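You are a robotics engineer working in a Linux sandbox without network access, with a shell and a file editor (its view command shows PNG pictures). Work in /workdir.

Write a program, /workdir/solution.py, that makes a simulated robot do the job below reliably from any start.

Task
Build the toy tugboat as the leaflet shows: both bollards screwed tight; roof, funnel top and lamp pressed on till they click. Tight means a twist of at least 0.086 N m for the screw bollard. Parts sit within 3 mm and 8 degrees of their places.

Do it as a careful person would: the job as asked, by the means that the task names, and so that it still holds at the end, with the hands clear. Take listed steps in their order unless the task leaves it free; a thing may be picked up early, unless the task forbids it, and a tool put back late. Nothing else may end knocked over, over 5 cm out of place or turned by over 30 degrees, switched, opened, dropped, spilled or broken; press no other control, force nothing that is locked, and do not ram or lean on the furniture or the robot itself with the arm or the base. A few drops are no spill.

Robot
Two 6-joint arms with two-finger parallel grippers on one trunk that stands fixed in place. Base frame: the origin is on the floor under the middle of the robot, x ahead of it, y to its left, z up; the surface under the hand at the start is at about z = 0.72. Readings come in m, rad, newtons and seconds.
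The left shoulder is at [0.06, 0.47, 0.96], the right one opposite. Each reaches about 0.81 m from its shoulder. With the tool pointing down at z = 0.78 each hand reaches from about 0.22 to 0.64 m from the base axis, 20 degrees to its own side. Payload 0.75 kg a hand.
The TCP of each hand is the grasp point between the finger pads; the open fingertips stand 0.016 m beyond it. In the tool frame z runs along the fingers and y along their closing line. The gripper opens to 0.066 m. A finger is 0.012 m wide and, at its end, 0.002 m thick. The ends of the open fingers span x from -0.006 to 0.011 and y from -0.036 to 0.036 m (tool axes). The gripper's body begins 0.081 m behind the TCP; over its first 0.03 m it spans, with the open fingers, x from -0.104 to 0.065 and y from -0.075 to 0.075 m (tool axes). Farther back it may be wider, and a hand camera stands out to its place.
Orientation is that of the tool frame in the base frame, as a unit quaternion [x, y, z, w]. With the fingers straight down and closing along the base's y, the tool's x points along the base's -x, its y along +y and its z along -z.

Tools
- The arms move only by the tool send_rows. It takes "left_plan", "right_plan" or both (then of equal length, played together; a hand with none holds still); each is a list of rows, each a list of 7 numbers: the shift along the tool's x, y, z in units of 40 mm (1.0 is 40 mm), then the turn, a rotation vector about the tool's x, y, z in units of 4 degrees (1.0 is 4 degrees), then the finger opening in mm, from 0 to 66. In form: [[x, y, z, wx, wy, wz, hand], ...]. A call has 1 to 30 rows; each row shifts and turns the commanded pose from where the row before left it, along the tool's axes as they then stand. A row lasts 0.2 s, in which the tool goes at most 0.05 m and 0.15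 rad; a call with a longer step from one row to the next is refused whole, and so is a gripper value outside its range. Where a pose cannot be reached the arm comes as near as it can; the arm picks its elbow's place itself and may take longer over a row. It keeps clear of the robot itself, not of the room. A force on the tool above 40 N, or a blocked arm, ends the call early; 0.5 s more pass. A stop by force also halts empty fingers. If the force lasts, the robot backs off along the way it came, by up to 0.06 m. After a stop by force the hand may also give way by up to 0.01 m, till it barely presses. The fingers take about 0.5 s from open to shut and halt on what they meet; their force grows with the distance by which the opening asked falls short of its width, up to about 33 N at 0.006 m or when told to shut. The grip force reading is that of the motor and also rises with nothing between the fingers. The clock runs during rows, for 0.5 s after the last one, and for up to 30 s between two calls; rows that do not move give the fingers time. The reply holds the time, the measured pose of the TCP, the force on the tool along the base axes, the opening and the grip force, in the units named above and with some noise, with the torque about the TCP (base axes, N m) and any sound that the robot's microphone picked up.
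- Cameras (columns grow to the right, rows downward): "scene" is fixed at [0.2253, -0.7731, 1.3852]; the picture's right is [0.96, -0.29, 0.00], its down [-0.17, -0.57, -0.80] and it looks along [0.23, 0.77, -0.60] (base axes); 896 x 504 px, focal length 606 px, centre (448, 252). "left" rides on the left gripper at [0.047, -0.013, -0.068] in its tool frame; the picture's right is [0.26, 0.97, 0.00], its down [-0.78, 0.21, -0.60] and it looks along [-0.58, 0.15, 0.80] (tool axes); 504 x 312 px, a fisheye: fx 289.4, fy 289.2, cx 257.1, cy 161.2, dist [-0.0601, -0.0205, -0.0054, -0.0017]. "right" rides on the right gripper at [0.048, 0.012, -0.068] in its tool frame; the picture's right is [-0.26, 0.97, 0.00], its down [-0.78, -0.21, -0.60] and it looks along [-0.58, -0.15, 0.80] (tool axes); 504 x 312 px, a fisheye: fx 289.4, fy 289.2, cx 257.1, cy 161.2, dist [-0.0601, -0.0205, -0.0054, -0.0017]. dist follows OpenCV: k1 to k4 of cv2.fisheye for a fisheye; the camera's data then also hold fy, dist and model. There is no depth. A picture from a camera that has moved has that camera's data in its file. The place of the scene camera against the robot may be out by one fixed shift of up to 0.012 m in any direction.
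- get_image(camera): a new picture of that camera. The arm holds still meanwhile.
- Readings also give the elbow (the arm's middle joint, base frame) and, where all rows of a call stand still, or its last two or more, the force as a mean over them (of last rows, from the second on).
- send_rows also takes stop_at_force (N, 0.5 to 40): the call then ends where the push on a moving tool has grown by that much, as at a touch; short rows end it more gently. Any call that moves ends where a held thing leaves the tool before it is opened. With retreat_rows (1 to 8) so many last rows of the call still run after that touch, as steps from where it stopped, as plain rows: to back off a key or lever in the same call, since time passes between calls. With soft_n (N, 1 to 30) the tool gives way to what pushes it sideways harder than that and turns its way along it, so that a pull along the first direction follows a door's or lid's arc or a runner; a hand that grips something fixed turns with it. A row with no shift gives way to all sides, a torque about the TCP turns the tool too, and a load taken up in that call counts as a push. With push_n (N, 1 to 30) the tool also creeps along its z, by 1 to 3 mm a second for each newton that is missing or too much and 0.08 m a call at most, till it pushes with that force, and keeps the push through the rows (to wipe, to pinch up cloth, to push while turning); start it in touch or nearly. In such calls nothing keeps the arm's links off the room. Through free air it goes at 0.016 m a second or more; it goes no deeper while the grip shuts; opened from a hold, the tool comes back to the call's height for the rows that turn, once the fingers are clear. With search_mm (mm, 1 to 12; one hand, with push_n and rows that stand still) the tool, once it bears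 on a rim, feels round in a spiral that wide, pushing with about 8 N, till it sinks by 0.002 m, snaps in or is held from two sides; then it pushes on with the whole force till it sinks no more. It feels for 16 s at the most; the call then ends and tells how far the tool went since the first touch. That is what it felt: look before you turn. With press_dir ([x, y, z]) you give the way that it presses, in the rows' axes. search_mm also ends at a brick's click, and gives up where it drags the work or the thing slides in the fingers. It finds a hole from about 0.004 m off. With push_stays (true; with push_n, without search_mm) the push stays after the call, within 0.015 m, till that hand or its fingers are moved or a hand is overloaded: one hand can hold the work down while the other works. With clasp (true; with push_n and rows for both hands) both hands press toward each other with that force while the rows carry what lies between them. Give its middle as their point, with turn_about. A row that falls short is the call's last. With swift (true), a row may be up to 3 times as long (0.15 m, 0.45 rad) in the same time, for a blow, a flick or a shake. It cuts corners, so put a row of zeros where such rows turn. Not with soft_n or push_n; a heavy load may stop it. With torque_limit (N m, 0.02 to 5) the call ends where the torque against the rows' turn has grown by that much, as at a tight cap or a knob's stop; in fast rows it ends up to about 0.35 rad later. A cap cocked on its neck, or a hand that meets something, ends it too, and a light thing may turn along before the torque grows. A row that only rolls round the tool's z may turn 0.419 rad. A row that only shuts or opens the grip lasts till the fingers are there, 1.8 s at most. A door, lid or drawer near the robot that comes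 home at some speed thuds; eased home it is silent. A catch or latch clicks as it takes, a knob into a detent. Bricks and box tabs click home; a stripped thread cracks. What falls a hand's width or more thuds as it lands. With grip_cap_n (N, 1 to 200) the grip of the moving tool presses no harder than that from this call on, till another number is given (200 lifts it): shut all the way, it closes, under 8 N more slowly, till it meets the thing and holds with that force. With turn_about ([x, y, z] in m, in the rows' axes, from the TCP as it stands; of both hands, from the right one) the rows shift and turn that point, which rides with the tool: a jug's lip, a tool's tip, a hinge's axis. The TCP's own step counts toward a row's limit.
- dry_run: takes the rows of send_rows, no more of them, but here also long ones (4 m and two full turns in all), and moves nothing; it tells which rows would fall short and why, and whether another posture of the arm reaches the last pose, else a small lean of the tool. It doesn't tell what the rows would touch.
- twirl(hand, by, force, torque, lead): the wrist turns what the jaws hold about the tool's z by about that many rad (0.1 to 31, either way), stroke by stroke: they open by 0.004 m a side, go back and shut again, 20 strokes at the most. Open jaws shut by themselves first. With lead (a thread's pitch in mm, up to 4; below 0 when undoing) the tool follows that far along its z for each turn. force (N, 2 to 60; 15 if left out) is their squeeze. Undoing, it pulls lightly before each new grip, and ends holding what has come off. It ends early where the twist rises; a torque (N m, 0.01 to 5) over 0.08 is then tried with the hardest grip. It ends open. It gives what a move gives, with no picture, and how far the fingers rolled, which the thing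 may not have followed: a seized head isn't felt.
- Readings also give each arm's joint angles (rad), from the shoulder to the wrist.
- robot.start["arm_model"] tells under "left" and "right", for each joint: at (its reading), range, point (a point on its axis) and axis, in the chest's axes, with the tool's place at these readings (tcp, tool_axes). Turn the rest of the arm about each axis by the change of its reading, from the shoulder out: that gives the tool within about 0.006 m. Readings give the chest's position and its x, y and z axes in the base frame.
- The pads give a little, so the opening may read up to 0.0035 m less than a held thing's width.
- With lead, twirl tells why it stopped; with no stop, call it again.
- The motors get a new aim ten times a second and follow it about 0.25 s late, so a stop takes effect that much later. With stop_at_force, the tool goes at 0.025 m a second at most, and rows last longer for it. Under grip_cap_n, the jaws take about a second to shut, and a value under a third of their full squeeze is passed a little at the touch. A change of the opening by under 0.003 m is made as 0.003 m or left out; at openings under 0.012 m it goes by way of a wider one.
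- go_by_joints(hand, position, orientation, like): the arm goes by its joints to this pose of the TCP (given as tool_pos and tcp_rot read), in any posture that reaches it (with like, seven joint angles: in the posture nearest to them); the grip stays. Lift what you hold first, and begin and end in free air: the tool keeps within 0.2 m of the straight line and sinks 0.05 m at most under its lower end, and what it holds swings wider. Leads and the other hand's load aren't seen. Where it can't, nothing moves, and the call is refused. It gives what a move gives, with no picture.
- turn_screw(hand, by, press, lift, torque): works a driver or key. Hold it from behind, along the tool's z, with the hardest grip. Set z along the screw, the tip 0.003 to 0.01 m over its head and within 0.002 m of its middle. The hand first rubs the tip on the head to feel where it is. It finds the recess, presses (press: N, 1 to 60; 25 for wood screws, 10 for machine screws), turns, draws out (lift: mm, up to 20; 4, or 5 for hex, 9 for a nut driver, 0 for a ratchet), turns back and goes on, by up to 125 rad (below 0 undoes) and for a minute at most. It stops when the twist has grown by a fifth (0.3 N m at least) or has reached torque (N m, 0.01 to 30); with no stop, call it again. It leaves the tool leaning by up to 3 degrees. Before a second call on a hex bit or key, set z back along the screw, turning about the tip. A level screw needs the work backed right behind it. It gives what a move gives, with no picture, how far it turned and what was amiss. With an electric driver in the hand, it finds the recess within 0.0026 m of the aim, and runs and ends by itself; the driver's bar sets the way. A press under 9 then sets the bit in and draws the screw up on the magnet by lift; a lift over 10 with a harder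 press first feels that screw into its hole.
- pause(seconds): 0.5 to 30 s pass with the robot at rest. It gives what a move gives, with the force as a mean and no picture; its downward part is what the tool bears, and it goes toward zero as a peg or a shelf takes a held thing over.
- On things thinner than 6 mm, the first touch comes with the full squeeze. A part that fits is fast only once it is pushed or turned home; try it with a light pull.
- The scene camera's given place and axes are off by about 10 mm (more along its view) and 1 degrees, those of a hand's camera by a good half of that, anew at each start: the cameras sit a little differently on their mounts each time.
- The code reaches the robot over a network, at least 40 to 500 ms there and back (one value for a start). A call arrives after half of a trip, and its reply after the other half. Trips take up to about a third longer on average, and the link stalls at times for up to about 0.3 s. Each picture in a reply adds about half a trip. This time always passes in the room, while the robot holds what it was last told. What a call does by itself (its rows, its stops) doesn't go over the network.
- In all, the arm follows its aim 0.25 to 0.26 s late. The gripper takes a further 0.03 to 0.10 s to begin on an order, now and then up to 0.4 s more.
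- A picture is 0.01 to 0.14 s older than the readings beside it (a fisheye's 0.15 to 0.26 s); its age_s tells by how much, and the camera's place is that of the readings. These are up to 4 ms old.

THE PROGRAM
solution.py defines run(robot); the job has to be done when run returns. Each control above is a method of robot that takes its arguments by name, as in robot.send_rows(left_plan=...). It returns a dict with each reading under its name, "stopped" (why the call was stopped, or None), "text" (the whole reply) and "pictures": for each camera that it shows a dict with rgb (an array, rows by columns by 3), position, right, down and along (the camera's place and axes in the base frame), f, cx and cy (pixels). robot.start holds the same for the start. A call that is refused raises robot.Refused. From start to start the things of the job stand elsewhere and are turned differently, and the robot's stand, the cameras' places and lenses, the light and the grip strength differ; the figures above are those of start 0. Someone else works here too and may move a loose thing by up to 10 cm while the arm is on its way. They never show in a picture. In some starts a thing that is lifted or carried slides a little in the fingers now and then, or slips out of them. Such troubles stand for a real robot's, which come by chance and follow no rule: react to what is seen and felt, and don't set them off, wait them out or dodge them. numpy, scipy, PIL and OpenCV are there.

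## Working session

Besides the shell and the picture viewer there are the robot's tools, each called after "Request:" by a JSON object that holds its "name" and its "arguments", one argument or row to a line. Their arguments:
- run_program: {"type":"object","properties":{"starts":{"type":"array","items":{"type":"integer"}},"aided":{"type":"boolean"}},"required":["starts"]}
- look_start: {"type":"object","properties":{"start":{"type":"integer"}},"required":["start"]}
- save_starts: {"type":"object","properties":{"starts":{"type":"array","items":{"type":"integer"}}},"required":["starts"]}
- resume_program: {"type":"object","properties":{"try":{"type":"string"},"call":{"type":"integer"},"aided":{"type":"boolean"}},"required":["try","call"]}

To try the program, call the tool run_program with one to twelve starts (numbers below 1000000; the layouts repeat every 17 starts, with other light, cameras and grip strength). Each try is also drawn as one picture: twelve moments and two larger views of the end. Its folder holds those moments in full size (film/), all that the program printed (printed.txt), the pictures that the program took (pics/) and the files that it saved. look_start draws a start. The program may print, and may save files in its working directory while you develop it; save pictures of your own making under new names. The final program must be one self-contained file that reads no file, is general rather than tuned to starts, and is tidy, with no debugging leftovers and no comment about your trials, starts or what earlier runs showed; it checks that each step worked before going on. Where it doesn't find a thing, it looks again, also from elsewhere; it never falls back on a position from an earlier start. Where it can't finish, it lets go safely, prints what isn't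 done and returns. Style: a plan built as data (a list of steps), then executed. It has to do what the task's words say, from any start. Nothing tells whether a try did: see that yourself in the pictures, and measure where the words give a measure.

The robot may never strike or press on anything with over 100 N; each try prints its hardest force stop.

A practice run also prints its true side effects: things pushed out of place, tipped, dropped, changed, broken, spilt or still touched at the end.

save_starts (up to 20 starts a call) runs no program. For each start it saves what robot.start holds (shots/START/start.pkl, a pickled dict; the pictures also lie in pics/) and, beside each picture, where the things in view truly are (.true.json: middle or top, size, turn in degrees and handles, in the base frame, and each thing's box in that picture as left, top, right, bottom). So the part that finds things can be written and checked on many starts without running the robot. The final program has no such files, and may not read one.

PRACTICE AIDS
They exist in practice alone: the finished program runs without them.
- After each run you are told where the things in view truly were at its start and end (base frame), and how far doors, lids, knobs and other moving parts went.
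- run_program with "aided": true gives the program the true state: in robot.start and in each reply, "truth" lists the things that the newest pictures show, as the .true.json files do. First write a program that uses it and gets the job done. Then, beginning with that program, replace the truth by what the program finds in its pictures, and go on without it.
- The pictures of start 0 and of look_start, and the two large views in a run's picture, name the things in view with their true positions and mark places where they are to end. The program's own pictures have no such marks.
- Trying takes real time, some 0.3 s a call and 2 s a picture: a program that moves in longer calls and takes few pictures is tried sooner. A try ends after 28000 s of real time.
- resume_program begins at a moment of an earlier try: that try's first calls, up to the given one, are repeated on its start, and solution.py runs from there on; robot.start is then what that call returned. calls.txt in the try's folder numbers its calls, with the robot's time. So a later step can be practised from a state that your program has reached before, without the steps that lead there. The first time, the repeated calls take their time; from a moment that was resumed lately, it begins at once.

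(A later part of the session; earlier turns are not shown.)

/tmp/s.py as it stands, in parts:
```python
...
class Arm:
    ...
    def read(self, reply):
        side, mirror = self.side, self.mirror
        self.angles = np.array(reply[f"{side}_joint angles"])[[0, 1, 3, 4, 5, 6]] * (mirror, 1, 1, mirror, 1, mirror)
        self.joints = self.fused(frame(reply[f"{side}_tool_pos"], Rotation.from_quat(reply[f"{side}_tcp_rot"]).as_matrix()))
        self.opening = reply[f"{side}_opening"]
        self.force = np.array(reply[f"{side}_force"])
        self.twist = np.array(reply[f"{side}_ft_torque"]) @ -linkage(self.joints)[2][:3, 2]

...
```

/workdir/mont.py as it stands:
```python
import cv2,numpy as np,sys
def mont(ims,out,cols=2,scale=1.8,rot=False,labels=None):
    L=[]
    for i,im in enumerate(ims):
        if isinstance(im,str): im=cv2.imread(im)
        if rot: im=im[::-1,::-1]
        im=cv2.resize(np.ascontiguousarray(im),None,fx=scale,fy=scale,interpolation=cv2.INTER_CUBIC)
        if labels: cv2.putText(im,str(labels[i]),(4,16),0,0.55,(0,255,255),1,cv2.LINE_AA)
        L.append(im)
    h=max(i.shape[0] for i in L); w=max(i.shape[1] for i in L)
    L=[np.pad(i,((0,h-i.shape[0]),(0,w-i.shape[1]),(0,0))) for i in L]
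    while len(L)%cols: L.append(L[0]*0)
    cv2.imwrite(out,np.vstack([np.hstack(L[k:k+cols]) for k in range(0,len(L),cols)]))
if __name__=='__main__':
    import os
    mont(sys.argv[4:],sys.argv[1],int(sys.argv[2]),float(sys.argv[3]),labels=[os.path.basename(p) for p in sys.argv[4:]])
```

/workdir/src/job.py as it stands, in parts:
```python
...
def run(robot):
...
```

```bash
cd /workdir; mkdir -p v; python3 - <<'E'
import glob,os,subprocess
fs=[]
for s in [130,132,133,134,135,136,137,138,139]:
    p=sorted(glob.glob(f'runs/051_start{s}/pics/*.png'),key=lambda f:int(os.path.basename(f).split('_')[0]))
    p=[x for x in p if 'scene' not in x]
    print(s,[os.path.basename(x) for x in p[-4:]])
    fs.append(p[-1])
    print(open(f'runs/051_start{s}/printed.txt').read()[-400:])
subprocess.run(['python3','mont.py','v/a.png','3','1.0']+fs)
E
```

```text
130 ['1113_right.png', '1117_right.png', '1120_right.png', '1129_right.png']
The tugboat is built.

132 ['1044_right.png', '1047_right.png', '1052_left.png', '1055_left.png']
lower red funnel ring: the red funnel ring is not where it was
The tugboat is built.

133 ['1379_right.png', '1384_left.png', '1387_left.png', '1391_left.png']
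The tugboat is built.

134 ['991_right.png', '994_right.png', '999_left.png', '1002_left.png']
The tugboat is built.

135 ['981_right.png', '984_right.png', '989_left.png', '992_left.png']
The tugboat is built.

136 ['1179_right.png', '1182_right.png', '1187_left.png', '1190_left.png']
The tugboat is built.

137 ['989_right.png', '992_right.png', '997_left.png', '1000_left.png']
The tugboat is built.

138 ['939_right.png', '942_right.png', '947_left.png', '950_left.png']
starboard life ring: the life ring is not where it was
The tugboat is built.

139 ['1016_right.png', '1019_right.png', '1024_left.png', '1027_left.png']
deck: the left arm was stopped: stopped in row 5 (left hand): the held thing left the tool; the commanded pose is now the measured one
The tugboat is built.
```

View /workdir/v/a.png

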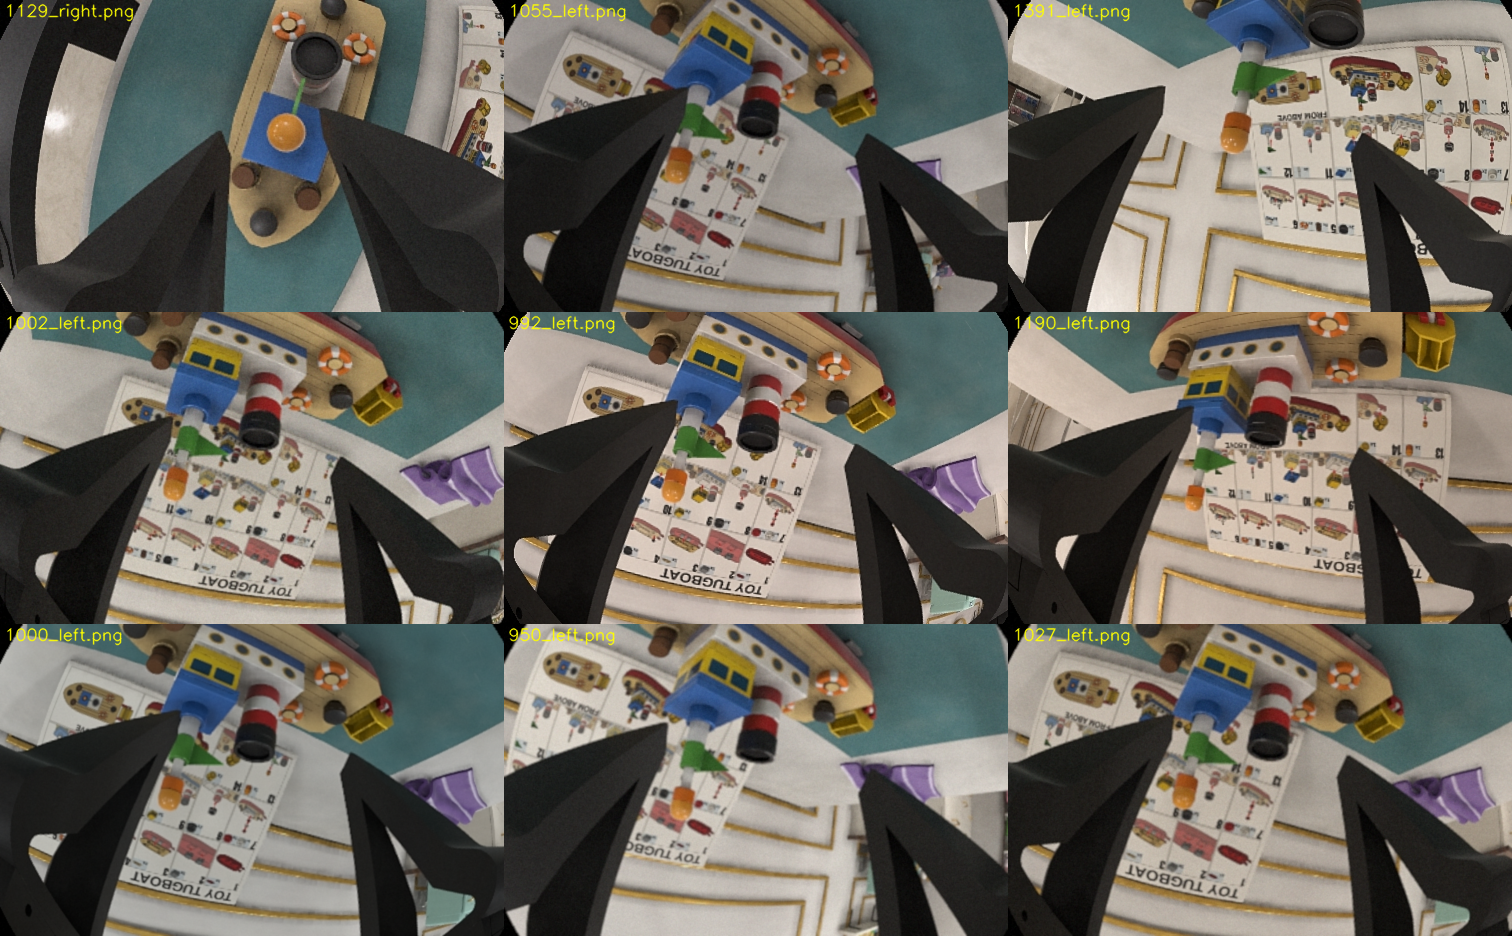

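```bash
cd /workdir; cat src/plan.py
```

```text
from bench import *
# ---------------------------------------------------------------- choosing grips

FINGER_TOLL = np.array([np.inf, 14, 6, 2, 0.7, 0.2, 0])
PALM_TOLL = np.array([np.inf, np.inf, 30, 10, 4, 1, 0])
RELAY_TOLL, CRAMPED, SWING_STEP = 7.0, 10.0, 0.13
STROKES = ((40 * MM, 7 * MM, 0.0), (40 * MM, 5 * MM, 1.5), (22 * MM, 3.3 * MM, 5.0))
FINGER_END = np.concatenate([np.linspace(*FINGERS[1].vertices[edge], 100) for edge in FINGERS[1].edges[FINGERS[1].sharp]])
FINGER_END = FINGER_END[np.unique(np.round(FINGER_END / (0.5 * MM)), axis=0, return_index=True)[1]]
FINGER_END = FINGER_END[FINGER_END[:, 2] > 0]
PUSH_TURNS = Rotation.from_euler("ZYZ", np.random.default_rng(0).uniform((-1.2, 2.0, -np.pi), (1.2, np.pi, np.pi), (90000, 3))).as_matrix()
PICK_GAP, RELEASE_GAP, PICK_RISE = 4 * MM, 2 * MM, 30 * MM


def strain(arm, tools):
    """The toll for holding the tool in some poses; it grows near the ends of the joints' travel and near poses that failed."""
    joints = arm.joints_at(tools)
    near = np.stack([(joints[..., 1] - 1.12) / 0.11, (0.75 - joints[..., 2]) / 0.39, (0.7 - joints[..., 4]) / 0.44,
                     (joints[..., 4] - 1.7) / 0.4, (np.abs(joints[..., 3]) - 1.3) / 1.1, (np.abs(joints[..., 5]) - 2.2) / 0.75], -1)
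    toll = 4 * (np.maximum(near, 0) ** 2).sum(-1) + 3 * (1 + tools[..., 2, 2]) + 0.05 * joints[..., 5] ** 2
    for pose in arm.shunned:
        close = np.linalg.norm(tools[..., :2, 3] - pose[:2, 3], axis=-1) < 0.02
        toll += 4 * close * np.exp(-((tools[..., :3, :3] - pose[:3, :3]) ** 2).sum((-1, -2)) / 0.2)
    return np.where(((joints > JOINT_LOW) & (joints < JOINT_HIGH)).all(-1), toll, np.inf)


class Grips:
    """Ways to hold a part: poses of the tool in the part's frame, each with a width and a toll."""

    def __init__(self, kind, held=None):
        ways = [held] if held else [(tool, pinch.width, pinch.toll) for pinch in kind.pinches for tool in pinch.tools]
        self.kind, self.twins, self.held = kind, np.array(kind.twins), bool(held)
        self.tools, self.widths, self.tolls = map(np.array, zip(*ways))

    def possible(self, pose):
        """The pairs of a twin and a grip in which the hand comes from above and keeps clear of the part itself."""
        part = Part(self.kind, frame(rot=pose[:3, :3]))
        tools = part.pose @ self.twins[:, None] @ self.tools
        roll = np.abs(tools[..., 2, 1])
        twin, grip = np.nonzero((tools[..., 2, 2] < -0.2) & (roll < (0.36 if self.kind.repeats == ROUND else 0.75)))
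        toll = self.tolls[grip] + 25 * np.maximum(roll[twin, grip] - 0.13, 0)
        if self.held:
            return twin, grip, toll
        alone = Ground([part], floor=-1, corner=(-0.17, -0.17), size=(340, 340))
        for width in np.unique(self.widths[grip]):
            some = self.widths[grip] == width
            poses = tools[twin[some], grip[some]]
            gap, grazing = (2 * PICK_GAP, 30) if np.abs(poses[:, 2, 1]).min() > 0.25 else (PICK_GAP, np.inf)
            palm = np.concatenate([PALM_POINTS, PALM_POINTS * (1, -1, 1), paired(KNUCKLE_POINTS, width + 2 * gap)])
            toll[some] += PALM_TOLL[alone.room(poses, palm)] + np.where(alone.room(poses, paired(FINGER_POINTS, width + 2 * gap)), 0, grazing)
        keep = np.isfinite(toll)
        return twin[keep], grip[keep], toll[keep]


class Station:
    """A part's pose, with the least toll and the best twin for each arm and grip there."""

    def __init__(self, arms, grips, pose, rise=PICK_RISE, gap=PICK_GAP, possible=None):
        self.arms, self.grips, self.pose, self.gap = arms, grips, pose, gap
        self.twin, self.grip, toll = possible or grips.possible(pose)
        self.tools = pose @ grips.twins[self.twin] @ grips.tools[self.grip]
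        self.tolls = np.array([toll + (strain(arm, self.tools) + strain(arm, lifted(self.tools, rise))) / 2 for arm in arms])

    def among(self, ground):
        """Add the toll for coming near other things."""
        for arm, tolls in zip(self.arms, self.tolls):
            for width in np.unique(self.grips.widths):
                some, opening = np.isfinite(tolls) & (self.grips.widths[self.grip] == width), width + 2 * self.gap
                tolls[some] += FINGER_TOLL[ground.room(self.tools[some], paired(FINGER_POINTS, opening))]
                some &= np.isfinite(tolls)
                tolls[some] += PALM_TOLL[ground.room(self.tools[some], palm_points(arm, opening))]
        return self

    @property
    def least(self):
        least = np.full((len(self.arms), len(self.grips.tools)), np.inf)
        for row, tolls in zip(least, self.tolls):
            np.minimum.at(row, self.grip, tolls)
        return least

    def best_twin(self, arm, grip):
        return self.grips.twins[self.twin[np.where(self.grip == grip, self.tolls[arm], np.inf).argmin()]]


class Move:
    """One carry of a part: by which arm, in which grip, and to which spot on the board if not to its seat."""

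    def __init__(self, part, start, end, relay=None, extra=0.0):
        tolls = start.least + end.least
        arm, grip = np.unravel_index(tolls.argmin(), tolls.shape)
        self.part, self.relay, self.toll = part, relay, tolls.min() + extra
        if np.isfinite(self.toll):
            self.arm, self.width = start.arms[arm], start.grips.widths[grip]
            self.tool = start.best_twin(arm, grip) @ start.grips.tools[grip]


def free_spots(bench, ground, kind, rest):
    """Poses in which a part, lying as in `rest`, can be put down on the board with room around it."""
    on_end = abs(rest[2, 2]) > 0.9
    yaws = np.radians(np.arange(0, 360 / kind.repeats if on_end else 360, 30))
    rest = frame(rot=rest[:3, :3])
    rest = shifted(rest, -UP * carry(rest, kind.shape.vertices)[:, 2].min())
    places = [frame((x, y, 0), rot_z(yaw)) for x in np.arange(-0.28, 0.281, 0.035) for y in np.arange(-0.15, 0.151, 0.03) for yaw in yaws]
    places = np.array(places) @ rest
    corners = np.array(list(np.ndindex(2, 2, 2))) * (kind.shape.high - kind.shape.low) + kind.shape.low
    placed = corners @ places[:, :3, :3].transpose(0, 2, 1) + places[:, None, :3, 3]
    poses = bench.board.pose @ places[(np.abs(placed[..., :2]) < BOARD.shape.high[:2] - 8 * MM).all((1, 2))]
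    for spot in bench.blocked:
        poses = poses[np.linalg.norm(poses[:, :2, 3] - spot[:2], axis=1) > 0.03]
    return poses[ground.room(lifted(poses, 0.014), kind.shape.skin(7 * MM)) == AMPLE]


def best_spot(bench, ground, grips, arms, rests, toll_of, limit=np.inf):
    """The spot on the board for which `toll_of` its station is least."""
    stations = []
    for rest in rests:
        possible = grips.possible(rest)
        stations += [Station(arms, grips, pose, possible=possible) for pose in free_spots(bench, ground, grips.kind, rest)]
    bounds, best = [toll_of(station) for station in stations], (limit, None)
    for index in np.argsort(bounds)[:60]:
        if bounds[index] < best[0] - 0.5:
            best = min(best, (toll_of(stations[index].among(ground)), stations[index]), key=lambda pair: pair[0])
    return best[1]


def pick_toll(bench, part, ground):
    return Station(bench.arms, Grips(part.kind), part.pose).among(ground).least.min()


def plan_move(bench, part, seat, rise, coming=()):
    """The best next move of a part toward its seat: straight there, or to a spot where it can be gripped anew.

    With parts that are `coming` before it, the move is to a spot that they leave within reach."""
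    grips, ground, arms = Grips(part.kind), bench.ground(part), bench.arms
    later = bench.ground(part, coming=coming) if coming else ground
    start, end = Station(arms, grips, part.pose).among(ground), Station(arms, grips, seat, rise, RELEASE_GAP).among(later)
    move, first, last = Move(part, start, end, extra=np.inf if coming else 0.0), start.least, end.least
    limit = move.toll - RELAY_TOLL
    if limit > first.min() + last.min() + 1:
        rests = [rest for rest in part.kind.rests if rest[2, 2] > 0.9 or abs(rest[2, 2]) < 0.1 and not part.upright]
        for onward in (lambda least: (least + last).min(), lambda least: 50 + np.minimum(least.min(1), 9).sum()):
            spot = best_spot(bench, later, grips, arms, rests, lambda spot: (spot.least + first).min() + onward(spot.least), limit)
            if spot is not None:
                return Move(part, start, spot, spot.pose, RELAY_TOLL + onward(spot.least))
    return move


def plan_turn(bench, part, seat):
    """A grip in which a part can be turned on the spot toward a seat's heading, and by what share of the way."""
    grips, ground = Grips(part.kind), bench.ground(part)
    start, angle, choices = Station(bench.arms, grips, part.pose).among(ground), wrap(heading(seat) - heading(part.pose)), []
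    for share in (1, 0.6, 0.3):
        end = Station(bench.arms, grips, spun(part.pose, angle * share, part.pose[:3, 3])).among(ground)
        choices.append((Move(part, start, end, extra=10 / share + 4 * abs(angle) * share), share))
    move, share = min(choices, key=lambda choice: choice[0].toll)
    if not np.isfinite(move.toll):
        raise Setback(f"the {part.kind.name} cannot be turned")
    return move, share


def push_ends(bench, part, coming):
    """The shifts along the board that take a part to where it is easier to grip, with their tolls, the best first."""
    ground, later, grips = bench.ground(part), bench.ground(part, coming=coming), Grips(part.kind)
    skin, ends = part.shape.skin(4 * MM), []
    poses = [spun(part.pose, turn, part.middle) for turn in ((0,) if part.kind.repeats == ROUND and part.upright else (-0.25, 0.25))]
    possible = [grips.possible(pose) for pose in poses]

    def toll_at(shift, ground):
        return max(Station(bench.arms, grips, shifted(pose, shift), possible=ways).among(ground).least.min()
                   for pose, ways in zip(poses, possible))

    def on_board(shift):
        return (np.abs(carry(inverse(bench.board.pose), part.middle + shift)) < BOARD.shape.high - 0.01)[:2].all()

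    limit = toll_at(np.zeros(3), later) - 3
    for way in (rot_z(angle)[:, 0] for angle in np.radians(range(0, 360, 10))):
        before = np.inf
        for length in np.arange(0.02, 0.17, 0.015):
            room = ground.room(np.array([shifted(part.pose, way * gone + UP * 3 * MM) for gone in np.arange(0, length, 0.005)]), skin)
            if room.min() < min(room[0], 3) or on_board(0) and not on_board(way * length):
                break
            toll = toll_at(way * length, later)
            if coming and toll > RELAY_TOLL:
                toll = min(toll, toll_at(way * length, ground) + RELAY_TOLL)
            if toll < limit:
                ends.append((max(toll, min(before, toll + 10)) + 40 * length, way * length))
            if max(toll, before) < 3:
                break
            before = toll
    return sorted(ends, key=lambda end: end[0])[:8]


def stirs(bench, part):
    """Short shifts that only serve to make a part lie otherwise, with tolls that favour open ground within easy reach."""
    shifts = np.array([rot_z(angle) @ (0.035, 0, 0) for angle in np.radians(range(0, 360, 30))])
    depths = bench.ground(part).depth(np.array([shifted(part.pose, shift) for shift in shifts]), part.shape.skin(4 * MM))
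    beyond = np.min([np.abs(np.hypot(*(part.middle + shifts - arm.base[:3, 3]).T[:2]) - 0.48) for arm in bench.arms], 0)
    return sorted(zip(300 * depths + 100 * beyond, shifts), key=lambda end: end[0])


class Stroke:
    """The best way for a fingertip to push a part a little way along the board, or to draw it by its hollow.

    The tip goes `depth` below the part's top. A finger that leans over the part would ride up on it."""

    def __init__(self, arms, ground, part, shift, depth, limit):
        self.shift, self.depth, self.toll, self.arm = shift, depth, limit, None
        self.ground, self.alone = ground, Ground([part], floor=-1, corner=part.middle[:2] - 0.17, size=(340, 340))
        way, middle = unit(shift), np.append(part.middle[:2], part.top - depth)
        rear = middle + way * (((carry(part.pose, part.shape.vertices) - middle) @ way).min() - 2.5 * MM)
        for arm, side in ((arm, side) for side in (0, -0.55, 0.55, -1, 1) for arm in arms):
            opening, turns = abs(side) * WIDE_OPEN, rot_z(arm.bearing(middle)) @ PUSH_TURNS
            ends = paired(FINGER_END, opening)
            ends = ends[ends[:, 1] * side >= 0]
            turns = turns[arm.reaches(frames(middle - turns @ ends.mean(0), turns))][:3000]
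            rise, ahead = turns[:, 2] @ ends.T, way @ turns @ ends.T
            lowest = rise.min(1)
            rise -= lowest[:, None]
            below, level, above = (np.where(rise < depth + more * MM, ahead, -1) for more in (-1.5, 0, 1.5))
            overhang = 10 * np.maximum((above.max(1) - below.max(1)) / (3 * MM) - 0.3, 0) ** 2
            self.weigh(arm, opening, turns, ends[level.argmax(1)], rear - np.outer(lowest, UP), overhang, 0.0)
            if part.upright and part.kind.hollow and depth < 4 * MM:
                tips = (rise < depth) @ ends / (rise < depth).sum(1, keepdims=True)
                spare = part.kind.hollow - 2 * MM - (np.linalg.norm(ends - tips[:, None], axis=2) * (rise < depth)).max(1)
                spots = middle + np.outer(spare / 2, way) - np.outer(lowest, UP)
                self.weigh(arm, opening, turns, tips, spots, np.where(spare > 0, overhang + 1, np.inf), depth + MM)

    def weigh(self, arm, opening, turns, tips, spots, extra, dip):
        """Try turns of the tool, each with a tip over a spot and the tool's origin at the height of that spot."""
        tools = frames(spots - (turns @ tips[..., None])[..., 0] * (1, 1, 0), turns)
        tolls, fingers = np.zeros(len(tools)), paired(FINGER_POINTS, opening)
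        for poses in (tools, tools + frame(self.shift) - np.eye(4)):
            toll = np.maximum(strain(arm, poses), strain(arm, lifted(poses, PICK_RISE))) + extra + (opening > 0)
            for table, points in ((FINGER_TOLL, fingers), (PALM_TOLL, palm_points(arm, opening))):
                some = np.maximum(toll, tolls) < self.toll
                toll[some] += table[self.ground.room(poses[some], points)]
            tolls = np.maximum(tolls, toll)
        some = np.flatnonzero(tolls < self.toll)
        some = some[self.alone.room(lifted(tools[some], dip), fingers) > 0]
        if len(some):
            best = some[tolls[some].argmin()]
            self.toll, self.arm, self.opening, self.tool, self.tip = tolls[best], arm, opening, tools[best], tips[best]
            self.extra = extra[best], dip  #DEV


def plan_push(bench, part, ends):
    """The first of the strokes that take a part to the best of some ends, or None."""
    ground, best = bench.ground(part), (np.inf, None)
    for first, depth, extra in STROKES:
        for end_toll, shift in ends:
            length, strokes = np.linalg.norm(shift), []
            stops = np.array([0, *np.linspace(min(first, length), length, int(max(length - first, 0) / STROKES[0][0] + 1.9))]) / length
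            for start, stop in zip(stops, stops[1:]):
                there = Part(part.kind, shifted(part.pose, shift * start))
                strokes.append(Stroke(bench.arms, ground, there, shift * (stop - start), depth, best[0] - end_toll - extra - 0.5))
                if strokes[-1].arm is None:
                    break
            else:
                best = end_toll + extra + max(stroke.toll for stroke in strokes), strokes[0]
    return best[1]


def plan_swing(arms, ground, centre, opening):
    """The longest clockwise swing of a hand round an upright line: the arm, and its poses at steps of SWING_STEP."""
    swings = []
    for arm, tilt in ((arm, tilt) for arm in arms for tilt in np.radians(range(-20, 56, 5))):
        yaws = arm.bearing(centre) + np.arange(np.pi, -np.pi, -SWING_STEP)
        poses = np.array([frame(centre, tool_turn(yaw, tilt)) @ frame(-PAD) for yaw in yaws])
        tolls = np.maximum(strain(arm, poses), strain(arm, lifted(poses, PICK_RISE)))
        free = np.flatnonzero(tolls < 6)
        free = free[(ground.room(poses[free], paired(FINGER_POINTS, opening)) > 3) & (ground.room(poses[free], palm_points(arm, opening)) > 4)]
        for good in (free[tolls[free] < limit] for limit in (1.5, 2.5, 4, 6)):
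            for run in np.split(good, np.flatnonzero(np.diff(good) > 1) + 1):
                spare = max(len(run) - int(np.pi / SWING_STEP), 0) // 2
                run = run[spare:len(run) - spare]
                if len(run) > 6:
                    swings.append((len(run) * (1 - 1.2 * abs(tilt)) - 3 * tolls[run].max(), arm, poses[run]))
    if not swings:
        raise Setback("no hand can swing round the bollard")
    return max(swings, key=lambda swing: swing[0])[1:]
```

```bash
cd /workdir; sed -n 1,260p src/work.py
```

```text
from steps import *
# ---------------------------------------------------------------- picking and placing

STANDING = np.array([2 * MM, 0.4 * MM, 0.2 * MM, 0.012, 0.006, 0.012])
STEADY = np.array([0.3 * MM, 0.3 * MM, 0.4 * MM, 0.012, 0.008, 0.012])
SLIPPING = np.array([1 * MM, 0.3 * MM, 3 * MM, 0.012, 0.06, 0.012])
SLIPS = ((0, 0, 0), (0, 4, 0), (0, -4, 0), (3, 0, 0), (-3, 0, 0), (0, 0, 0.15), (0, 0, -0.15))
TIPS = [(across, 0, way * pitch) for way in (1, -1) for pitch in (0.4, 0.65, 0.9, 1.2, 1.6) for across in (0, 2.5 * way)]
SEATED = np.array([1.5 * MM] * 3 + [0.03, 0.03, 0.05])
ON_STUD = np.array([0.7 * MM, 0.7 * MM, 4 * MM, 0.01, 0.01, 0.01])
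STIFF, TIGHT = 0.13, 0.18
THREAD, SCREW_GRIP, SCREW_GAP = 1.25 * MM / (2 * np.pi), 20, 5 * MM
KNOB_LOW, KNOB_HIGH = -5.5 * MM, 4.5 * MM
PRESSES = (8, 13, 18, 24, 30, 37, 45, 53)
OFFERS = level([(0, 0), (0, 0), (1.4, 0), (-1.4, 0)], 0) * MM
GROPING = level([(-0.5, 0), (-2, 0), (1, 0), (-3.3, 0), (-1, 1), (-1, -1), (2.4, 0), (-4.5, 0), (-2.5, 1), (-2.5, -1), (0.5, 1), (0.5, -1)], 0) * MM
CENTRE, HOVER, MISSED = np.zeros((1, 3)), 22 * MM, 6 * MM


def find_seated(shots, parts, part, seat, *others):
    """Fit a part that should be in a seat, though it may have swivelled there or be in some other pose; gives as `merit` does."""
    spread = SEATED * (1, 1, 1, 1, 1, 4 if part.kind.swivels else 1)
    trials = [(*merit(shots, parts, part, spread), part.pose) for part.pose in (*swivelled(shots, part, seat), *others)]
    note('  seated', np.array([t[0] for t in trials]) * 100)  #DEV
    worth, count, part.pose = max(trials, key=lambda trial: trial[0])
    return worth, count


class Hand:
    """The arm at work, the part that it holds, and the pose that it is steering for."""

    def __init__(self, bench):
        self.bench, self.arm, self.part = bench, None, None
        self.hold, self.width, self.share, self.balks = np.eye(4), 0.0, 0.0, 0
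        self.goal, self.marks, self.owed = np.eye(4), CENTRE, 0.0

    @property
    def load(self):
        return carry(self.hold, self.part.shape.skin(5 * MM)) if self.part else NOTHING

    @property
    def points(self):
        return np.concatenate([hand_points(self.arm, self.width if self.part else self.arm.grip), self.load])

    @property
    def aside(self):
        return self.arm.offset(self.goal, self.marks)[0]

    @property
    def height(self):
        return self.arm.offset(self.goal, self.marks)[1]

    @property
    def emptied(self):
        return self.part is not None and self.arm.opening < self.width - 4 * MM

    def find_in_hand(self, shot, spread, starts):
        """The best fit of the held part from some starts, each a shift across the fingers, a shift down and a pitch."""
        tool, part = self.arm.pose, self.part
        pad = frame(carry(tool, PAD), tool_turn(np.arctan2(-tool[0, 1], tool[1, 1]), 0))
        company, found = around(self.bench.parts, part), []
        for across, down, pitch in starts:
            start = pad @ frame((across * MM, 0, down * MM), rot_y(pitch)) @ inverse(pad) @ tool @ self.hold
            for part.pose in swivelled([shot], part, start):
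                share = fit([shot], company, [part], spread, (8, 5, 3, 2) if len(starts) > 1 else (3, 2), pad, True)[0]
                moved = step_of(inverse(pad) @ part.pose @ inverse(tool @ self.hold) @ pad)
                found.append((share - 0.01 * np.linalg.norm(moved / (MM, MM, MM, 0.05, 0.05, 0.05)), inverse(tool) @ part.pose))
                found[-1] += (moved,)  #DEV
        note('    in hand', len(starts), *max(found, key=lambda trial: trial[0])[::2])  #DEV
        return max(found, key=lambda trial: trial[0])[:2]

    def look(self, *doubtful, **options):
        """Take a picture; a part in the hand is found anew in it, and counts as having slid only if that plainly shows."""
        arm, part = self.arm, self.part
        if not part:
            return self.bench.look(arm, *doubtful, **options)
        if self.emptied:
            raise Setback(f"the {part.kind.name} has slipped out")
        part.pose = arm.pose @ self.hold
        shot = self.bench.look(arm, part, *doubtful, **options)
        if not self.share:
            self.share, self.hold = self.find_in_hand(shot, STANDING, [(across, 0, 0) for across in (0, -2.5, 2.5)])
        else:
            share, hold = self.find_in_hand(shot, STEADY, [(0, 0, 0)])
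            if share < 0.7:
                better, slid = self.find_in_hand(shot, SLIPPING, SLIPS)
                before, after = (shot.picture.project(carry(inverse(arm.mount) @ each, part.shape.vertices)) for each in (hold, slid))
                note('    slid?', better - share, np.linalg.norm(after - before, axis=1).mean())  #DEV
                plain = share < max(self.share - 0.12, 0.4) and np.linalg.norm(after - before, axis=1).mean() > 4
                if better > share + (0.05 if plain else 0.22):
                    hold = slid
                if part.kind is LAMP and max(share, better) < 0.6:
                    best, tipped = self.find_in_hand(shot, SLIPPING, TIPS)
                    if best > max(share, better, 0.3) + 0.12 and lean(inverse(self.hold) @ tipped) > 0.3:
                        self.hold = tipped
                        raise Setback(f"the {part.kind.name} has tipped in the fingers")
            self.hold = hold
        part.pose = arm.pose @ self.hold
        note('  look', shot.quality, 'trim', step_of(inverse(arm.pose) @ arm.trim @ arm.pose), 'host', shot.moved, shot)  #DEV
        return shot

    def confirm(self, part, spread=NEARBY * (0.5, 0.5, 1, 1, 1, 0.3)):
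        """See that a part is where it is thought to be, and correct its place."""
        before = part.pose  #DEV
        shot = self.look(part)
        if part.kind is DECK_PLATE and turn_about([shot], self.bench.parts, part):
            raise Setback("the deck lies the other way round")
        worth, count = merit([shot], self.bench.parts, part, spread, (12, 8, 5, 3, 2))
        note('  look', shot.quality, 'trim', step_of(inverse(self.arm.pose) @ self.arm.trim @ self.arm.pose), 'part', (worth, count), step_of(inverse(before) @ part.pose), shot.moved, shot)  #DEV
        if worth < LIKELY and count > 25 or part.kind in OBLONG and worth < 1.1 and lies_further(shot, self.bench.parts, part, worth):
            self.bench.lose(part)
            raise Setback(f"the {part.kind.name} is not where it was")

    def face(self, part, *eyes):
        """Bring a camera before a part, from another side than some eyes; tells whether one can get there."""
        ground = self.bench.ground()
        for arm in (self.arm, *self.bench.arms):
            joints = arm and viewpoint(arm, ground, part.middle, max(0.16, 1.5 * part.shape.radius), eyes, 0.85)
            if joints is not None:
                self.arm, arm.grip = arm, WIDE_OPEN
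                self.bench.travel(arm, joints, ground)
                return True
        return False

    def sits(self, part, place, short, above=0.0):
        """Find a part that is in its place, `short` of it or where it was left; tells whether it sits, or is up to `above` higher."""
        bench, left, shots = self.bench, [part.pose] + [part.pose @ END_FOR_END] * (part.kind in OBLONG), [self.look(part)]
        for slack in (1.0, 1.4):
            seat = place()
            worth = find_seated(shots, bench.parts, part, seat, lifted(seat, short), *left)[0]
            aside, height, turn = part.misfit(seat)
            note('  sits?', worth, aside / MM, height / MM, np.degrees(turn), shots[-1].moved, shots[-1])  #DEV
            if worth * slack > 0.8 and max(aside, height - above, -height) < 1.8 * MM * slack and turn < 0.07 * slack:
                return True
            if slack == 1 and self.face(part, shots[0].camera[:3, 3]):
                shots.append(self.look(part))
        if worth < LIKELY:
            bench.lose(part)
        return False

    def clearance(self, goal, ground, least):
        """How far above a pose the hand and its load are clear of everything, as far as the arm reaches."""
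        heights = np.arange(least, 0.12, 0.005)
        poses = np.array([lifted(goal, height) for height in heights])
        count = max(int(np.cumprod(self.arm.reaches(poses)).sum()), 1)
        return heights[ground.room(poses[:count], self.points).argmax()]

    def vantage(self, goal, ground, height):
        """A pose above the goal, drawn back so that the camera sees where the fingers are going."""
        above, tilt = lifted(goal, height), np.pi - lean(goal)
        backward = unit(-goal[:3, 2] * (1, 1, 0)) * min(height * np.tan(max(tilt - 0.25, 0)), 0.04) * (goal[2, 0] < 0)
        for share in (1, 0.5):
            poses = np.array([shifted(above, backward * share * k) for k in (0, 0.5, 1)])
            room = ground.room(poses, self.points)
            if self.arm.reaches(poses).all() and room.min() == room[0]:
                return poses[-1]
        return above

    def opening_for(self, pose, width, ground):
        """The opening that leaves the fingers about as much room on their outer sides as toward a part between them."""
        openings = np.minimum(width + 2 * np.array([2.5, 4, 6, 8]) * MM, WIDE_OPEN)
        rooms = [ground.room(pose[None], paired(FINGER_POINTS, opening))[0] for opening in openings]
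        return openings[np.minimum((openings - width) / 2, np.array([0, 1, 2, 3, 5, 8, 8])[rooms] * MM).argmax()]

    def approach(self, goal, least):
        """Go to where the camera sees a goal from above; gives the height over the goal."""
        ground = self.bench.ground(self.part)
        height = self.clearance(goal, ground, least)
        joints = self.arm.joints_at(self.vantage(goal, ground, height))
        if not np.isfinite(joints).all():
            raise Setback(f"the {self.arm.side} arm is too short")
        self.bench.travel(self.arm, joints, ground, self.load)
        return height

    def come_down(self, goal, marks, start, end):
        """Go over the goal at one height and straight down to another."""
        self.goal, self.marks, self.owed = goal, marks, 0.0
        self.arm.follow(self.arm.lines(lifted(goal, start), lifted(goal, end)), settle=3 if self.part else 1)

    def steer(self, drop=0.0, circle=0.0, calm=False):
        """Steer for the goal, and keep count of how far the arm has fallen short on its way down: that is how hard it pushes."""
        before = self.height
        if calm:
            self.arm.sink(self.marks.mean(0), drop)
        else:
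            self.arm.steer(self.goal, self.marks, drop, circle)
        sunk = max(before - self.height, 0)
        self.owed = max(drop - sunk + self.owed * (sunk < max(0.6 * drop, 1.5 * MM)), 0)
        note('    steer', drop / MM, circle / MM, (carry(self.arm.pose, self.marks) - carry(self.goal, self.marks)).mean(0) / MM, self.aside / MM, 'owed', self.owed / MM, 'F', self.arm.force)  #DEV

    def centre(self, within, times=3):
        for _ in range(times):
            if self.aside > within:
                self.steer()

    def lower(self, height, give=5 * MM, stride=10 * MM, guided=-1.0, calm=False):
        """Go down till the marks are at a height over their places, or till the arm is held up by `give`.

        Below the height `guided` the seat leads the part, and the goal gives way to it."""
        before = self.height
        for _ in range(40):
            gap, sunk, before = self.height - height, before - self.height, self.height
            if gap < 0.7 * MM or self.owed > give + (sunk > 2 * MM) * (stride - give - 1.5 * MM):
                break
            self.steer(np.clip(gap - self.owed, 1.5 * MM, stride - self.owed), calm=calm)
            if self.height < guided:
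                self.goal = shifted(self.goal, (carry(self.arm.pose, self.marks) - carry(self.goal, self.marks)).mean(0) * (0.3, 0.3, 0))

    def rise(self, least=25 * MM):
        """Go straight up till all is clear, and back to where the place just left shows.

        An arm that is nearly stretched may stay short of that height, and is then drawn in as it rises."""
        arm, start, ground = self.arm, self.arm.pose, self.bench.ground(self.part)
        height = self.clearance(start, ground, least)
        try:
            path = arm.lines(lifted(start, height), self.vantage(start, ground, height), pace=0.7)
        except Setback:
            path = arm.path_to(arm.joints, raised(arm, arm.joints, start[2, 3] + height), 0.5)
        arm.follow(path, free=False, settle=0 if self.part else 2)
        note('  rose', (arm.pose[2, 3] - start[2, 3]) / MM, 'of', height / MM, arm.joints * 10)  #DEV
        for spare in (5 * MM, 12 * MM):
            if arm.pose[2, 3] < start[2, 3] + height - 9 * MM:
                arm.follow(arm.path_to(arm.joints, raised(arm, arm.joints, start[2, 3] + height + spare), 0.5), free=False, settle=2)
                note('  !rose again', (arm.pose[2, 3] - start[2, 3]) / MM, 'of', height / MM, (arm.pose - start)[:3, 3] / MM, arm.joints * 10)  #DEV

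    def close_on(self, move):
        """Bring the fingers down beside a part and shut them on it; by a lying pennant they go right down to its flag."""
        arm, part = move.arm, move.part
        self.arm, arm.grip = arm, self.opening_for(part.pose @ move.tool, move.width, self.bench.ground(part))
        height = self.approach(part.pose @ move.tool, PICK_RISE)
        self.confirm(part)
        goal = part.pose @ move.tool
        arm.shunned.append(goal)
        self.come_down(goal, PAD + np.outer((-0.5, 0.5), (0, move.width, 0)), height, min(part.top - carry(goal, PAD)[2] + 8 * MM, height - 10 * MM))
        self.centre(max((arm.grip - move.width) / 4, 1.5 * MM))
        self.lower(-MM if part.kind is PENNANT and not part.upright else MM)
        self.centre(1.5 * MM, 1)
        if self.height > 3 * MM:
            raise Setback(f"the fingers did not get down beside the {part.kind.name}")
        arm.set_grip(0, grip_cap_n=200)
        note('  gripped', arm.opening / MM, move.width / MM, self.aside / MM, self.height / MM)  #DEV
        if arm.opening < 2 * MM and part.kind is CABIN_BOX:
            part.pose = part.pose @ END_FOR_END  # its white post hardly shows on a white table, and may be at the other end
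        elif arm.opening < 2 * MM:
            self.bench.lose(part)
        if not -5 * MM < arm.opening - move.width < 2 * MM:
            raise Setback(f"the fingers did not close on the {part.kind.name}")

    def take(self, move):
        """Grip a part, see how it sits in the fingers, and lift it."""
        self.close_on(move)
        miss = step_of(frame(-PAD) @ inverse(self.arm.pose) @ self.goal @ frame(PAD)) * (1, 0, 1, 0, 1, 0)
        self.part, self.width, self.share, self.balks = move.part, self.arm.opening + MM, 0.0, 0
        self.hold = frame(PAD) @ nudge(miss) @ frame(-PAD) @ inverse(move.tool)
        self.look(spread=DRIFT / 2)
        self.rise(PICK_RISE)
        self.arm.shunned.pop()

    def turn_back(self, part, seat):
        """Turn a part that has swivelled in its seat toward its proper heading, without lifting it."""
```

```bash
cd /workdir; sed -n 1,58p src/job.py; sed -n 135,260p src/job.py; cat dev/harness.py
```

```text
from work import *
# ---------------------------------------------------------------- the job

TRIES = 7


class Job:
    """Works through the plan, and keeps count of the parts that are fitted."""

    def __init__(self, robot):
        self.link = Link(robot)
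        self.bench = Bench(self.link)
        self.hand, self.fitted, self.caught, self.astray = Hand(self.bench), {}, set(), []

    @property
    def undone(self):
        return [step for step in STEPS if self.fitted.get(step.name) not in self.bench.parts]

    def seat(self, step):
        return self.fitted[step.host].pose @ step.offset

    def persist(self, name, action, *arguments):
        """Do something, and after a setback get clear and take it up anew."""
        for count in range(TRIES):
            try:
                if count:
                    self.hand.recover()
                return action(*arguments)
            except Setback as trouble:
                note('!! setback', name, str(trouble))  #DEV
                print(f"{name}: {trouble}")
        raise Setback(f"{name} keeps going wrong")

    def survey(self):
        self.bench.survey()
        self.fitted["hull"] = self.bench.hull

    def shift(self, part, move, coming=()):
        """Make a planned move, but push a part that is too hemmed in for it; tells whether the part is now in the hand."""
        bench, hand, stroke = self.bench, self.hand, None
        if pick_toll(bench, part, bench.ground(part)) > CRAMPED:
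            stroke = plan_push(bench, part, push_ends(bench, part, coming))
        if not (stroke or coming or np.isfinite(move.toll)) and bench.haunts(part):
            stroke = plan_push(bench, part, stirs(bench, part))
        if stroke:
            note(part.kind.name, 'push', stroke.arm.side, np.degrees(np.pi - lean(stroke.tool)), stroke.tip / MM, stroke.shift / MM, 'toll', stroke.toll, 'at', (carry(stroke.tool, stroke.tip) - part.middle) / MM)  #DEV
            hand.push(part, stroke)
        elif np.isfinite(move.toll):
            note(part.kind.name, move.arm.side, 'tilt', np.degrees(np.arctan2(-(part.pose @ move.tool)[2, 0], -(part.pose @ move.tool)[2, 2])), 'toll', move.toll, 'relay' * (move.relay is not None))  #DEV
            hand.take(move)
            if move.relay is not None:
                hand.set_down(move.relay)
        elif not coming:
            bench.lose(part)
            bench.ghosts.append(part)
            raise Setback(f"there is no way to grip the {part.kind.name}")
        return hand.part is part

        part.pose, part.fitted, self.fitted[step.name] = self.seat(step), True, part

    def inspect(self):
        """Look the boat over from both sides; a part that has left its place counts as lost."""
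        bench, hand, shots = self.bench, self.hand, []
        for hand.arm in bench.arms:
            ground, eyes = bench.ground(), []
            for _ in range(2):
                joints = viewpoint(hand.arm, ground, bench.hull.pose[:3, 3] + (0, 0.02, 0.09), 0.25, eyes, 0.8)
                if joints is not None:
                    bench.travel(hand.arm, joints, ground)
                    shots.append(hand.look())
                    eyes.append(shots[-1].camera[:3, 3])
        note('inspect', *shots)  #DEV
        self.astray = []
        for step in STEPS:
            part = self.fitted[step.name]
            seat = part.pose
            worth, count = find_seated(shots, bench.parts, part, seat)
            note('  ', step.name, worth, count, np.array(part.misfit(seat)) / (MM, MM, np.pi / 180))  #DEV
            if count > 40 and (worth < LIKELY or (np.array(part.misfit(seat)) > (3 * MM, 3 * MM, 0.08)).any()):
                hand.face(part)
                if not self.sits(part, step, True):
                    self.astray.append(step)
            part.pose = self.seat(step)

    def build(self):
        self.persist("survey", self.survey)
        self.persist("clearing the way", self.clear_the_way)
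        for _ in range(2):
            for step in self.undone:
                self.persist(step.name, self.carry_out, step)
            self.persist("inspection", self.inspect)
            if not self.undone:
                break

    def wind_up(self):
        self.hand.recover()
        for arm in self.bench.arms:
            self.bench.park(arm)


def run(robot):
    job = Job(robot)
    for action in (job.build, lambda: job.persist("winding up", job.wind_up)):
        try:
            action()
        except Setback as trouble:
            print(f"Giving up: {trouble}.")
    faults = [step.name for step in STEPS if step in job.undone + job.astray]
    print(f"Not done: {', '.join(faults)}." if faults else "The tugboat is built.")
"""dev harness: logging, overlays and state pickles"""
import sys; sys.path[:0]=['/workdir/src','/workdir/dev','/workdir']
import job as jobmod,pickle,time,os,traceback
from job import *
from rec import Rec,TimeUp
from draw import overlay
np.set_printoptions(linewidth=250,suppress=True,legacy='1.25',precision=2)
U=np.array([MM]*3+[np.pi/180]*3)
KINDS={k.name:k for k in KIT+[HULL,DECK_PLATE,BOARD]}
class H: job=None; robot=None; base=0; log=None
def fmt(x):
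    if isinstance(x,Shot):
        n=H.robot.n+H.base; B=H.job.bench
        cv2.imwrite(f'o{n:04d}.jpg',overlay(x.picture,x.camera,[(p.shape,p.pose) for p in B.parts]+x.hand(),reach=2,spacing=3.0)); 
        pickle.dump(dict(side=x.arm.side,camera=x.camera,mount=x.arm.mount,opening=x.opening,parts=[(p.kind.name,p.pose) for p in B.parts]),open(f'o{n:04d}.pkl','wb'))
        return f'o{n:04d}'
    if isinstance(x,np.ndarray): return '['+' '.join(f'{v:.1f}' for v in (x/U if x.shape==(6,) else x.ravel()))+']'
    if isinstance(x,list): return '['+','.join(fmt(v) for v in x)+']'
    if isinstance(x,tuple): return '/'.join(fmt(v) for v in x)
    if isinstance(x,(float,np.floating)): return f'{x:.2f}'
    return str(x)
def note(*a):
    H.log and H.log.write(f'{H.robot.n+H.base:4d} '+' '.join(fmt(x) for x in a)+'\n'); H.log and H.log.flush()
for m in list(sys.modules.values()):
    if getattr(m,'__file__',None) and '/workdir/src' in m.__file__: m.note=note
def save(job,tag):
    B=job.bench; P=B.parts; ix=lambda p:None if p is None else P.index(p); n=H.robot.n+H.base
    st=dict(n=n,arms=[{k:v for k,v in a.__dict__.items() if k!='link'} for a in B.arms],parts=[(p.kind.name,p.pose,p.fitted) for p in P],missing=[k.name for k in B.missing],
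        hull=ix(B.hull),board=ix(B.board),leads=B.leads,done={k:ix(p) for k,p in job.fitted.items() if p in P},hand={k:v for k,v in job.hand.__dict__.items() if k not in('bench','arm','part')},arm=job.hand.arm and job.hand.arm.side,part=ix(job.hand.part))
    pickle.dump(st,open(f'state{n:04d}.pkl','wb')); note('== saved',tag)
def restore(job,path):
    st=pickle.load(open(path,'rb')); B=job.bench; H.base=st['n']
    for a,d in zip(B.arms,st['arms']): a.__dict__.update(d)
    B.parts=[Part(KINDS[k],p) for k,p,f in st['parts']]
    for p,x in zip(B.parts,st['parts']): p.fitted=x[2]
    g=lambda i:None if i is None else B.parts[i]
    B.missing=[KINDS[k] for k in st['missing']]; B.hull,B.board=g(st['hull']),g(st['board']); B.leads=st.get('leads',[]); job.fitted={k:g(i) for k,i in st['done'].items()}
    job.hand.__dict__.update(st['hand']); job.hand.part=g(st['part']); job.hand.arm=st['arm'] and [a for a in B.arms if a.side==st['arm']][0]
def begin(robot,state=None):
    H.robot=Rec(robot); H.log=open('log.txt','w'); H.job=job=Job(H.robot)
    if state: restore(job,state)
    open('base','w').write(str(H.base))
    return job
def dev_run(robot,skip=(),limit=100,state=None,until=None):
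    """the real job, but a failed step does not end it"""
    job=begin(robot,state); H.robot.limit=time.time()+limit*60; t0=time.time()
    STEPS[:]=[s for s in STEPS if not any(k in s.name for k in skip)]
    if until: del STEPS[[s.name for s in STEPS].index(until)+1:]
    real=job.persist; bad=[]
    def persist(name,action,*a):
        if state and name in('survey','clearing the way'): return
        if a and a[0].host not in job.fitted or name in bad: return
        if name=='inspection': STEPS[:]=[s for s in STEPS if s.name in job.fitted]
        try: real(name,action,*a)
        except Exception as e:
            note('!!!! FAILED',name,str(e) if isinstance(e,Setback) else traceback.format_exc()); print('FAILED',name,repr(e)[:200]); bad.append(name)
            if name in('survey','deck') or len(bad)>3 or not isinstance(e,Setback): raise TimeUp()
            if a:
                for q in job.bench.loose(a[0].kind):
                    if q.misfit(job.seat(a[0]))[0]<0.006: q.fitted=True
            try: job.hand.recover()
            except Exception: note('!!!! recover',traceback.format_exc()); raise TimeUp()
        note('time',name,round(job.link.reply['clock']),'real',round(time.time()-t0),'cpu',round(time.process_time())); save(job,name)
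    job.persist=persist
    try: job.build(); persist('winding up',job.wind_up)
    except TimeUp: print('TIME UP')
    print('undone',[s.name for s in job.undone],'astray',[s.name for s in job.astray])
def inject(p,kinds=None):
    """now and then open the fingers in the middle of a carry"""
    real,real_call,seen=Bench.go,Link.call,{}
    rng=np.random.default_rng(int(time.time()*1e6)%2**31+os.getpid()); armed=[]
    def go(self,arm,joints,ground,load=NOTHING):
        part=H.job.hand.part
        if len(load) and part and seen.get(part.kind,0)<KIT.count(part.kind)+(part.kind is DECK_PLATE) and rng.random()<(p.get(part.kind.name,p['*'])):
            seen[part.kind]=seen.get(part.kind,0)+1; armed.append(arm)
        try: return real(self,arm,joints,ground,load)
        finally: armed.clear()
    def call(self,name,**kw):
        if armed and name=='send_rows' and len(kw.get(armed[0].side+'_plan',[]))>4:
            arm=armed.pop(); rows=[list(r) for r in kw[arm.side+'_plan']]; k=int(rng.integers(1,len(rows)-2)); rows=rows[:k+3]
            for r in rows[k:]: r[6]=min(66,arm.opening/MM+6)
            real_call(self,name,**{arm.side+'_plan':rows}); real_call(self,name,**{arm.side+'_plan':[[0]*7]})
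            note('!! INJECT',H.job.hand.part.kind.name,k,arm.pose[:3,3]/MM); arm.get_in_step(); raise Setback('injected drop')
        return real_call(self,name,**kw)
    Bench.go,Link.call=go,call
def lamp_trials(n):
    real,done=Hand.put,[]
    def put(self,step,place,host):
        if step.wobbly and not done:
            done.append(1); take_aim=self.bring(place,step.depth,step.marks,host)
            for k in range(n):
                if k: self.arm.ease_off(); self.come_down(self.goal,self.marks,step.depth+8*MM,step.depth+8*MM); take_aim()
                self.centre(0.5*MM,5); a=(carry(self.arm.pose,self.marks)-carry(self.goal,self.marks))[0]/MM
                self.lower(step.rests+2*MM,4*MM,6*MM,calm=True)
                note('  TRIAL',self.arm.side,a,(carry(self.arm.pose,self.marks)-carry(self.goal,self.marks))[0]/MM,np.degrees(lean(host.pose)))
            self.arm.ease_off(); self.rise()
        return real(self,step,place,host)
    Hand.put=put
def lamp_scan():
    real,done=Hand.put,[]
    def put(self,step,place,host):
        if step.wobbly and not done:
            done.append(1); take_aim=self.bring(place,step.depth,step.marks,host); goal=self.goal; turn=rot_z(heading(goal))
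            rel=lambda: turn.T@(carry(self.arm.pose,self.marks)-carry(goal,self.marks))[0]/MM
            note('  SCAN',self.arm.side,'tilt',np.degrees(np.arctan2(-goal[2,0],-goal[2,2])),'hold',step_of(frame(-PAD)@self.hold@frame((0,0,9.5*MM)))[:3]/MM)
            for k,d in enumerate((0,-1.5,1.5,-3,3,-4.5,-0.75,0.75,-2.25,2.25,-3.75)):
                self.goal=shifted(goal,turn@(d*MM,0,0))
                if k: self.arm.ease_off(); self.come_down(self.goal,self.marks,step.depth+6*MM,step.depth+6*MM)
                self.centre(0.5*MM,5); a=rel()
                self.lower(step.rests+1.5*MM,3*MM,5*MM,calm=True)
                note('  TRIAL',d,a,rel())
            self.arm.ease_off(); self.come_down(goal,self.marks,step.depth+9*MM,step.depth+9*MM); take_aim()
            note('  SCANNED',turn.T@(carry(self.goal,self.marks)-carry(goal,self.marks))[0]/MM)
            self.rise()
        return real(self,step,place,host)
    Hand.put=put
```

```bash
cd /workdir; cat runs/051_start131/printed.txt; head -c 1500 runs/051_start131/calls.txt; ls runs | grep -E "start(12|29|46|63|80|97|114|131|199|216|301|318|335|352)$"; grep -l "push " runs/*/log.txt | head -40
```

```text
fore ballast weight: the ballast weight is not where it was
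funnel top: there is no way to grip the funnel top
funnel top: there is no way to grip the funnel top
funnel top: there is no way to grip the funnel top
funnel top: there is no way to grip the funnel top
funnel top: there is no way to grip the funnel top
funnel top: there is no way to grip the funnel top
funnel top: there is no way to grip the funnel top
Giving up: funnel top keeps going wrong.
Not done: funnel top, wheelhouse, roof, mast, pennant, lamp, paddle wheel.
1 0.9 s go_by_joints
2 3.9 s send_rows
3 4.8 s go_by_joints
4 6.6 s send_rows
5 6.7 s get_image
6 7.6 s go_by_joints
7 9.5 s send_rows
8 10.5 s send_rows
9 10.7 s get_image
10 11.8 s send_rows
11 11.9 s get_image
12 12.9 s go_by_joints
13 14.7 s send_rows
14 15.9 s send_rows
15 16.0 s get_image
16 21.3 s go_by_joints
17 23.6 s send_rows
18 23.7 s get_image
19 24.9 s go_by_joints
20 29.4 s send_rows
21 29.5 s get_image
22 30.8 s go_by_joints
23 33.4 s send_rows
24 33.5 s get_image
25 34.8 s go_by_joints
26 37.6 s send_rows
27 37.7 s get_image
28 39.1 s go_by_joints
29 41.7 s send_rows
30 41.8 s get_image
31 42.8 s go_by_joints
32 46.0 s send_rows
33 46.1 s get_image
34 47.1 s go_by_joints
35 49.7 s send_rows
36 49.8 s get_image
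37 50.8 s go_by_joints
38 54.2 s send_rows
39 54.3 s get_image
40 56.4 s go_by_joints
41 59.2 s send_rows
42 60.1 s go_by_joints
43 64.1 s send_rows
44 64.2 s get_image
45 65.2 s go_by_joints
46 67.0 s send_rows
47 68.1 s send_rows
48 68.2 s get_image
49 69.3 s send_rows
50 69.4 s get_image
51 70.4 s go_by_joints
52 72.2 s send_rows
53 73.5 s send_rows
54 73.6 s get_image
55 75.9 s go_by_joints
56 77.9 s send_rows
57 78.0 s get_image
58 79.3 s go_by_joints
59 82.7 s send_rows
60 82.8 s get_image
61 84.1 s go_by_joints
62 86.7 s send_rows
63 86.8 s get_image
64 88.2 s go_by_joints
65 93.2 s send_rows
66 93.3 s get_image
67 94.7 s go_by_joints
68 97.2 s send_rows
69 97.3 s get_image
70 98.2 s go_by_joints
71 102.1 s send_rows
72 102.2 s get_image
73 103.2011_start12
025_start12
027_start12
028_start12
029_start12
030_start12
033_start46
034_start29
044_start114
046_start114
047_start114
050_start114
051_start131
runs/027_start5/log.txt
runs/027_start7/log.txt
runs/029_start12/log.txt
runs/029_start13/log.txt
runs/029_start15/log.txt
runs/029_start16/log.txt
runs/029_start6/log.txt
runs/031_start5/log.txt
runs/033_start39/log.txt
runs/033_start40/log.txt
runs/033_start46/log.txt
runs/033_start49/log.txt
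runs/033_start50/log.txt
runs/034_start24/log.txt
runs/034_start27/log.txt
runs/034_start29/log.txt
runs/034_start31/log.txt
runs/037_start107/log.txt
runs/041_start104/log.txt
runs/041_start107/log.txt
runs/041_start305/log.txt
runs/041_start319/log.txt
runs/041_start322/log.txt
runs/042_start107/log.txt
runs/043_start344/log.txt
runs/049_start124/log.txt
```

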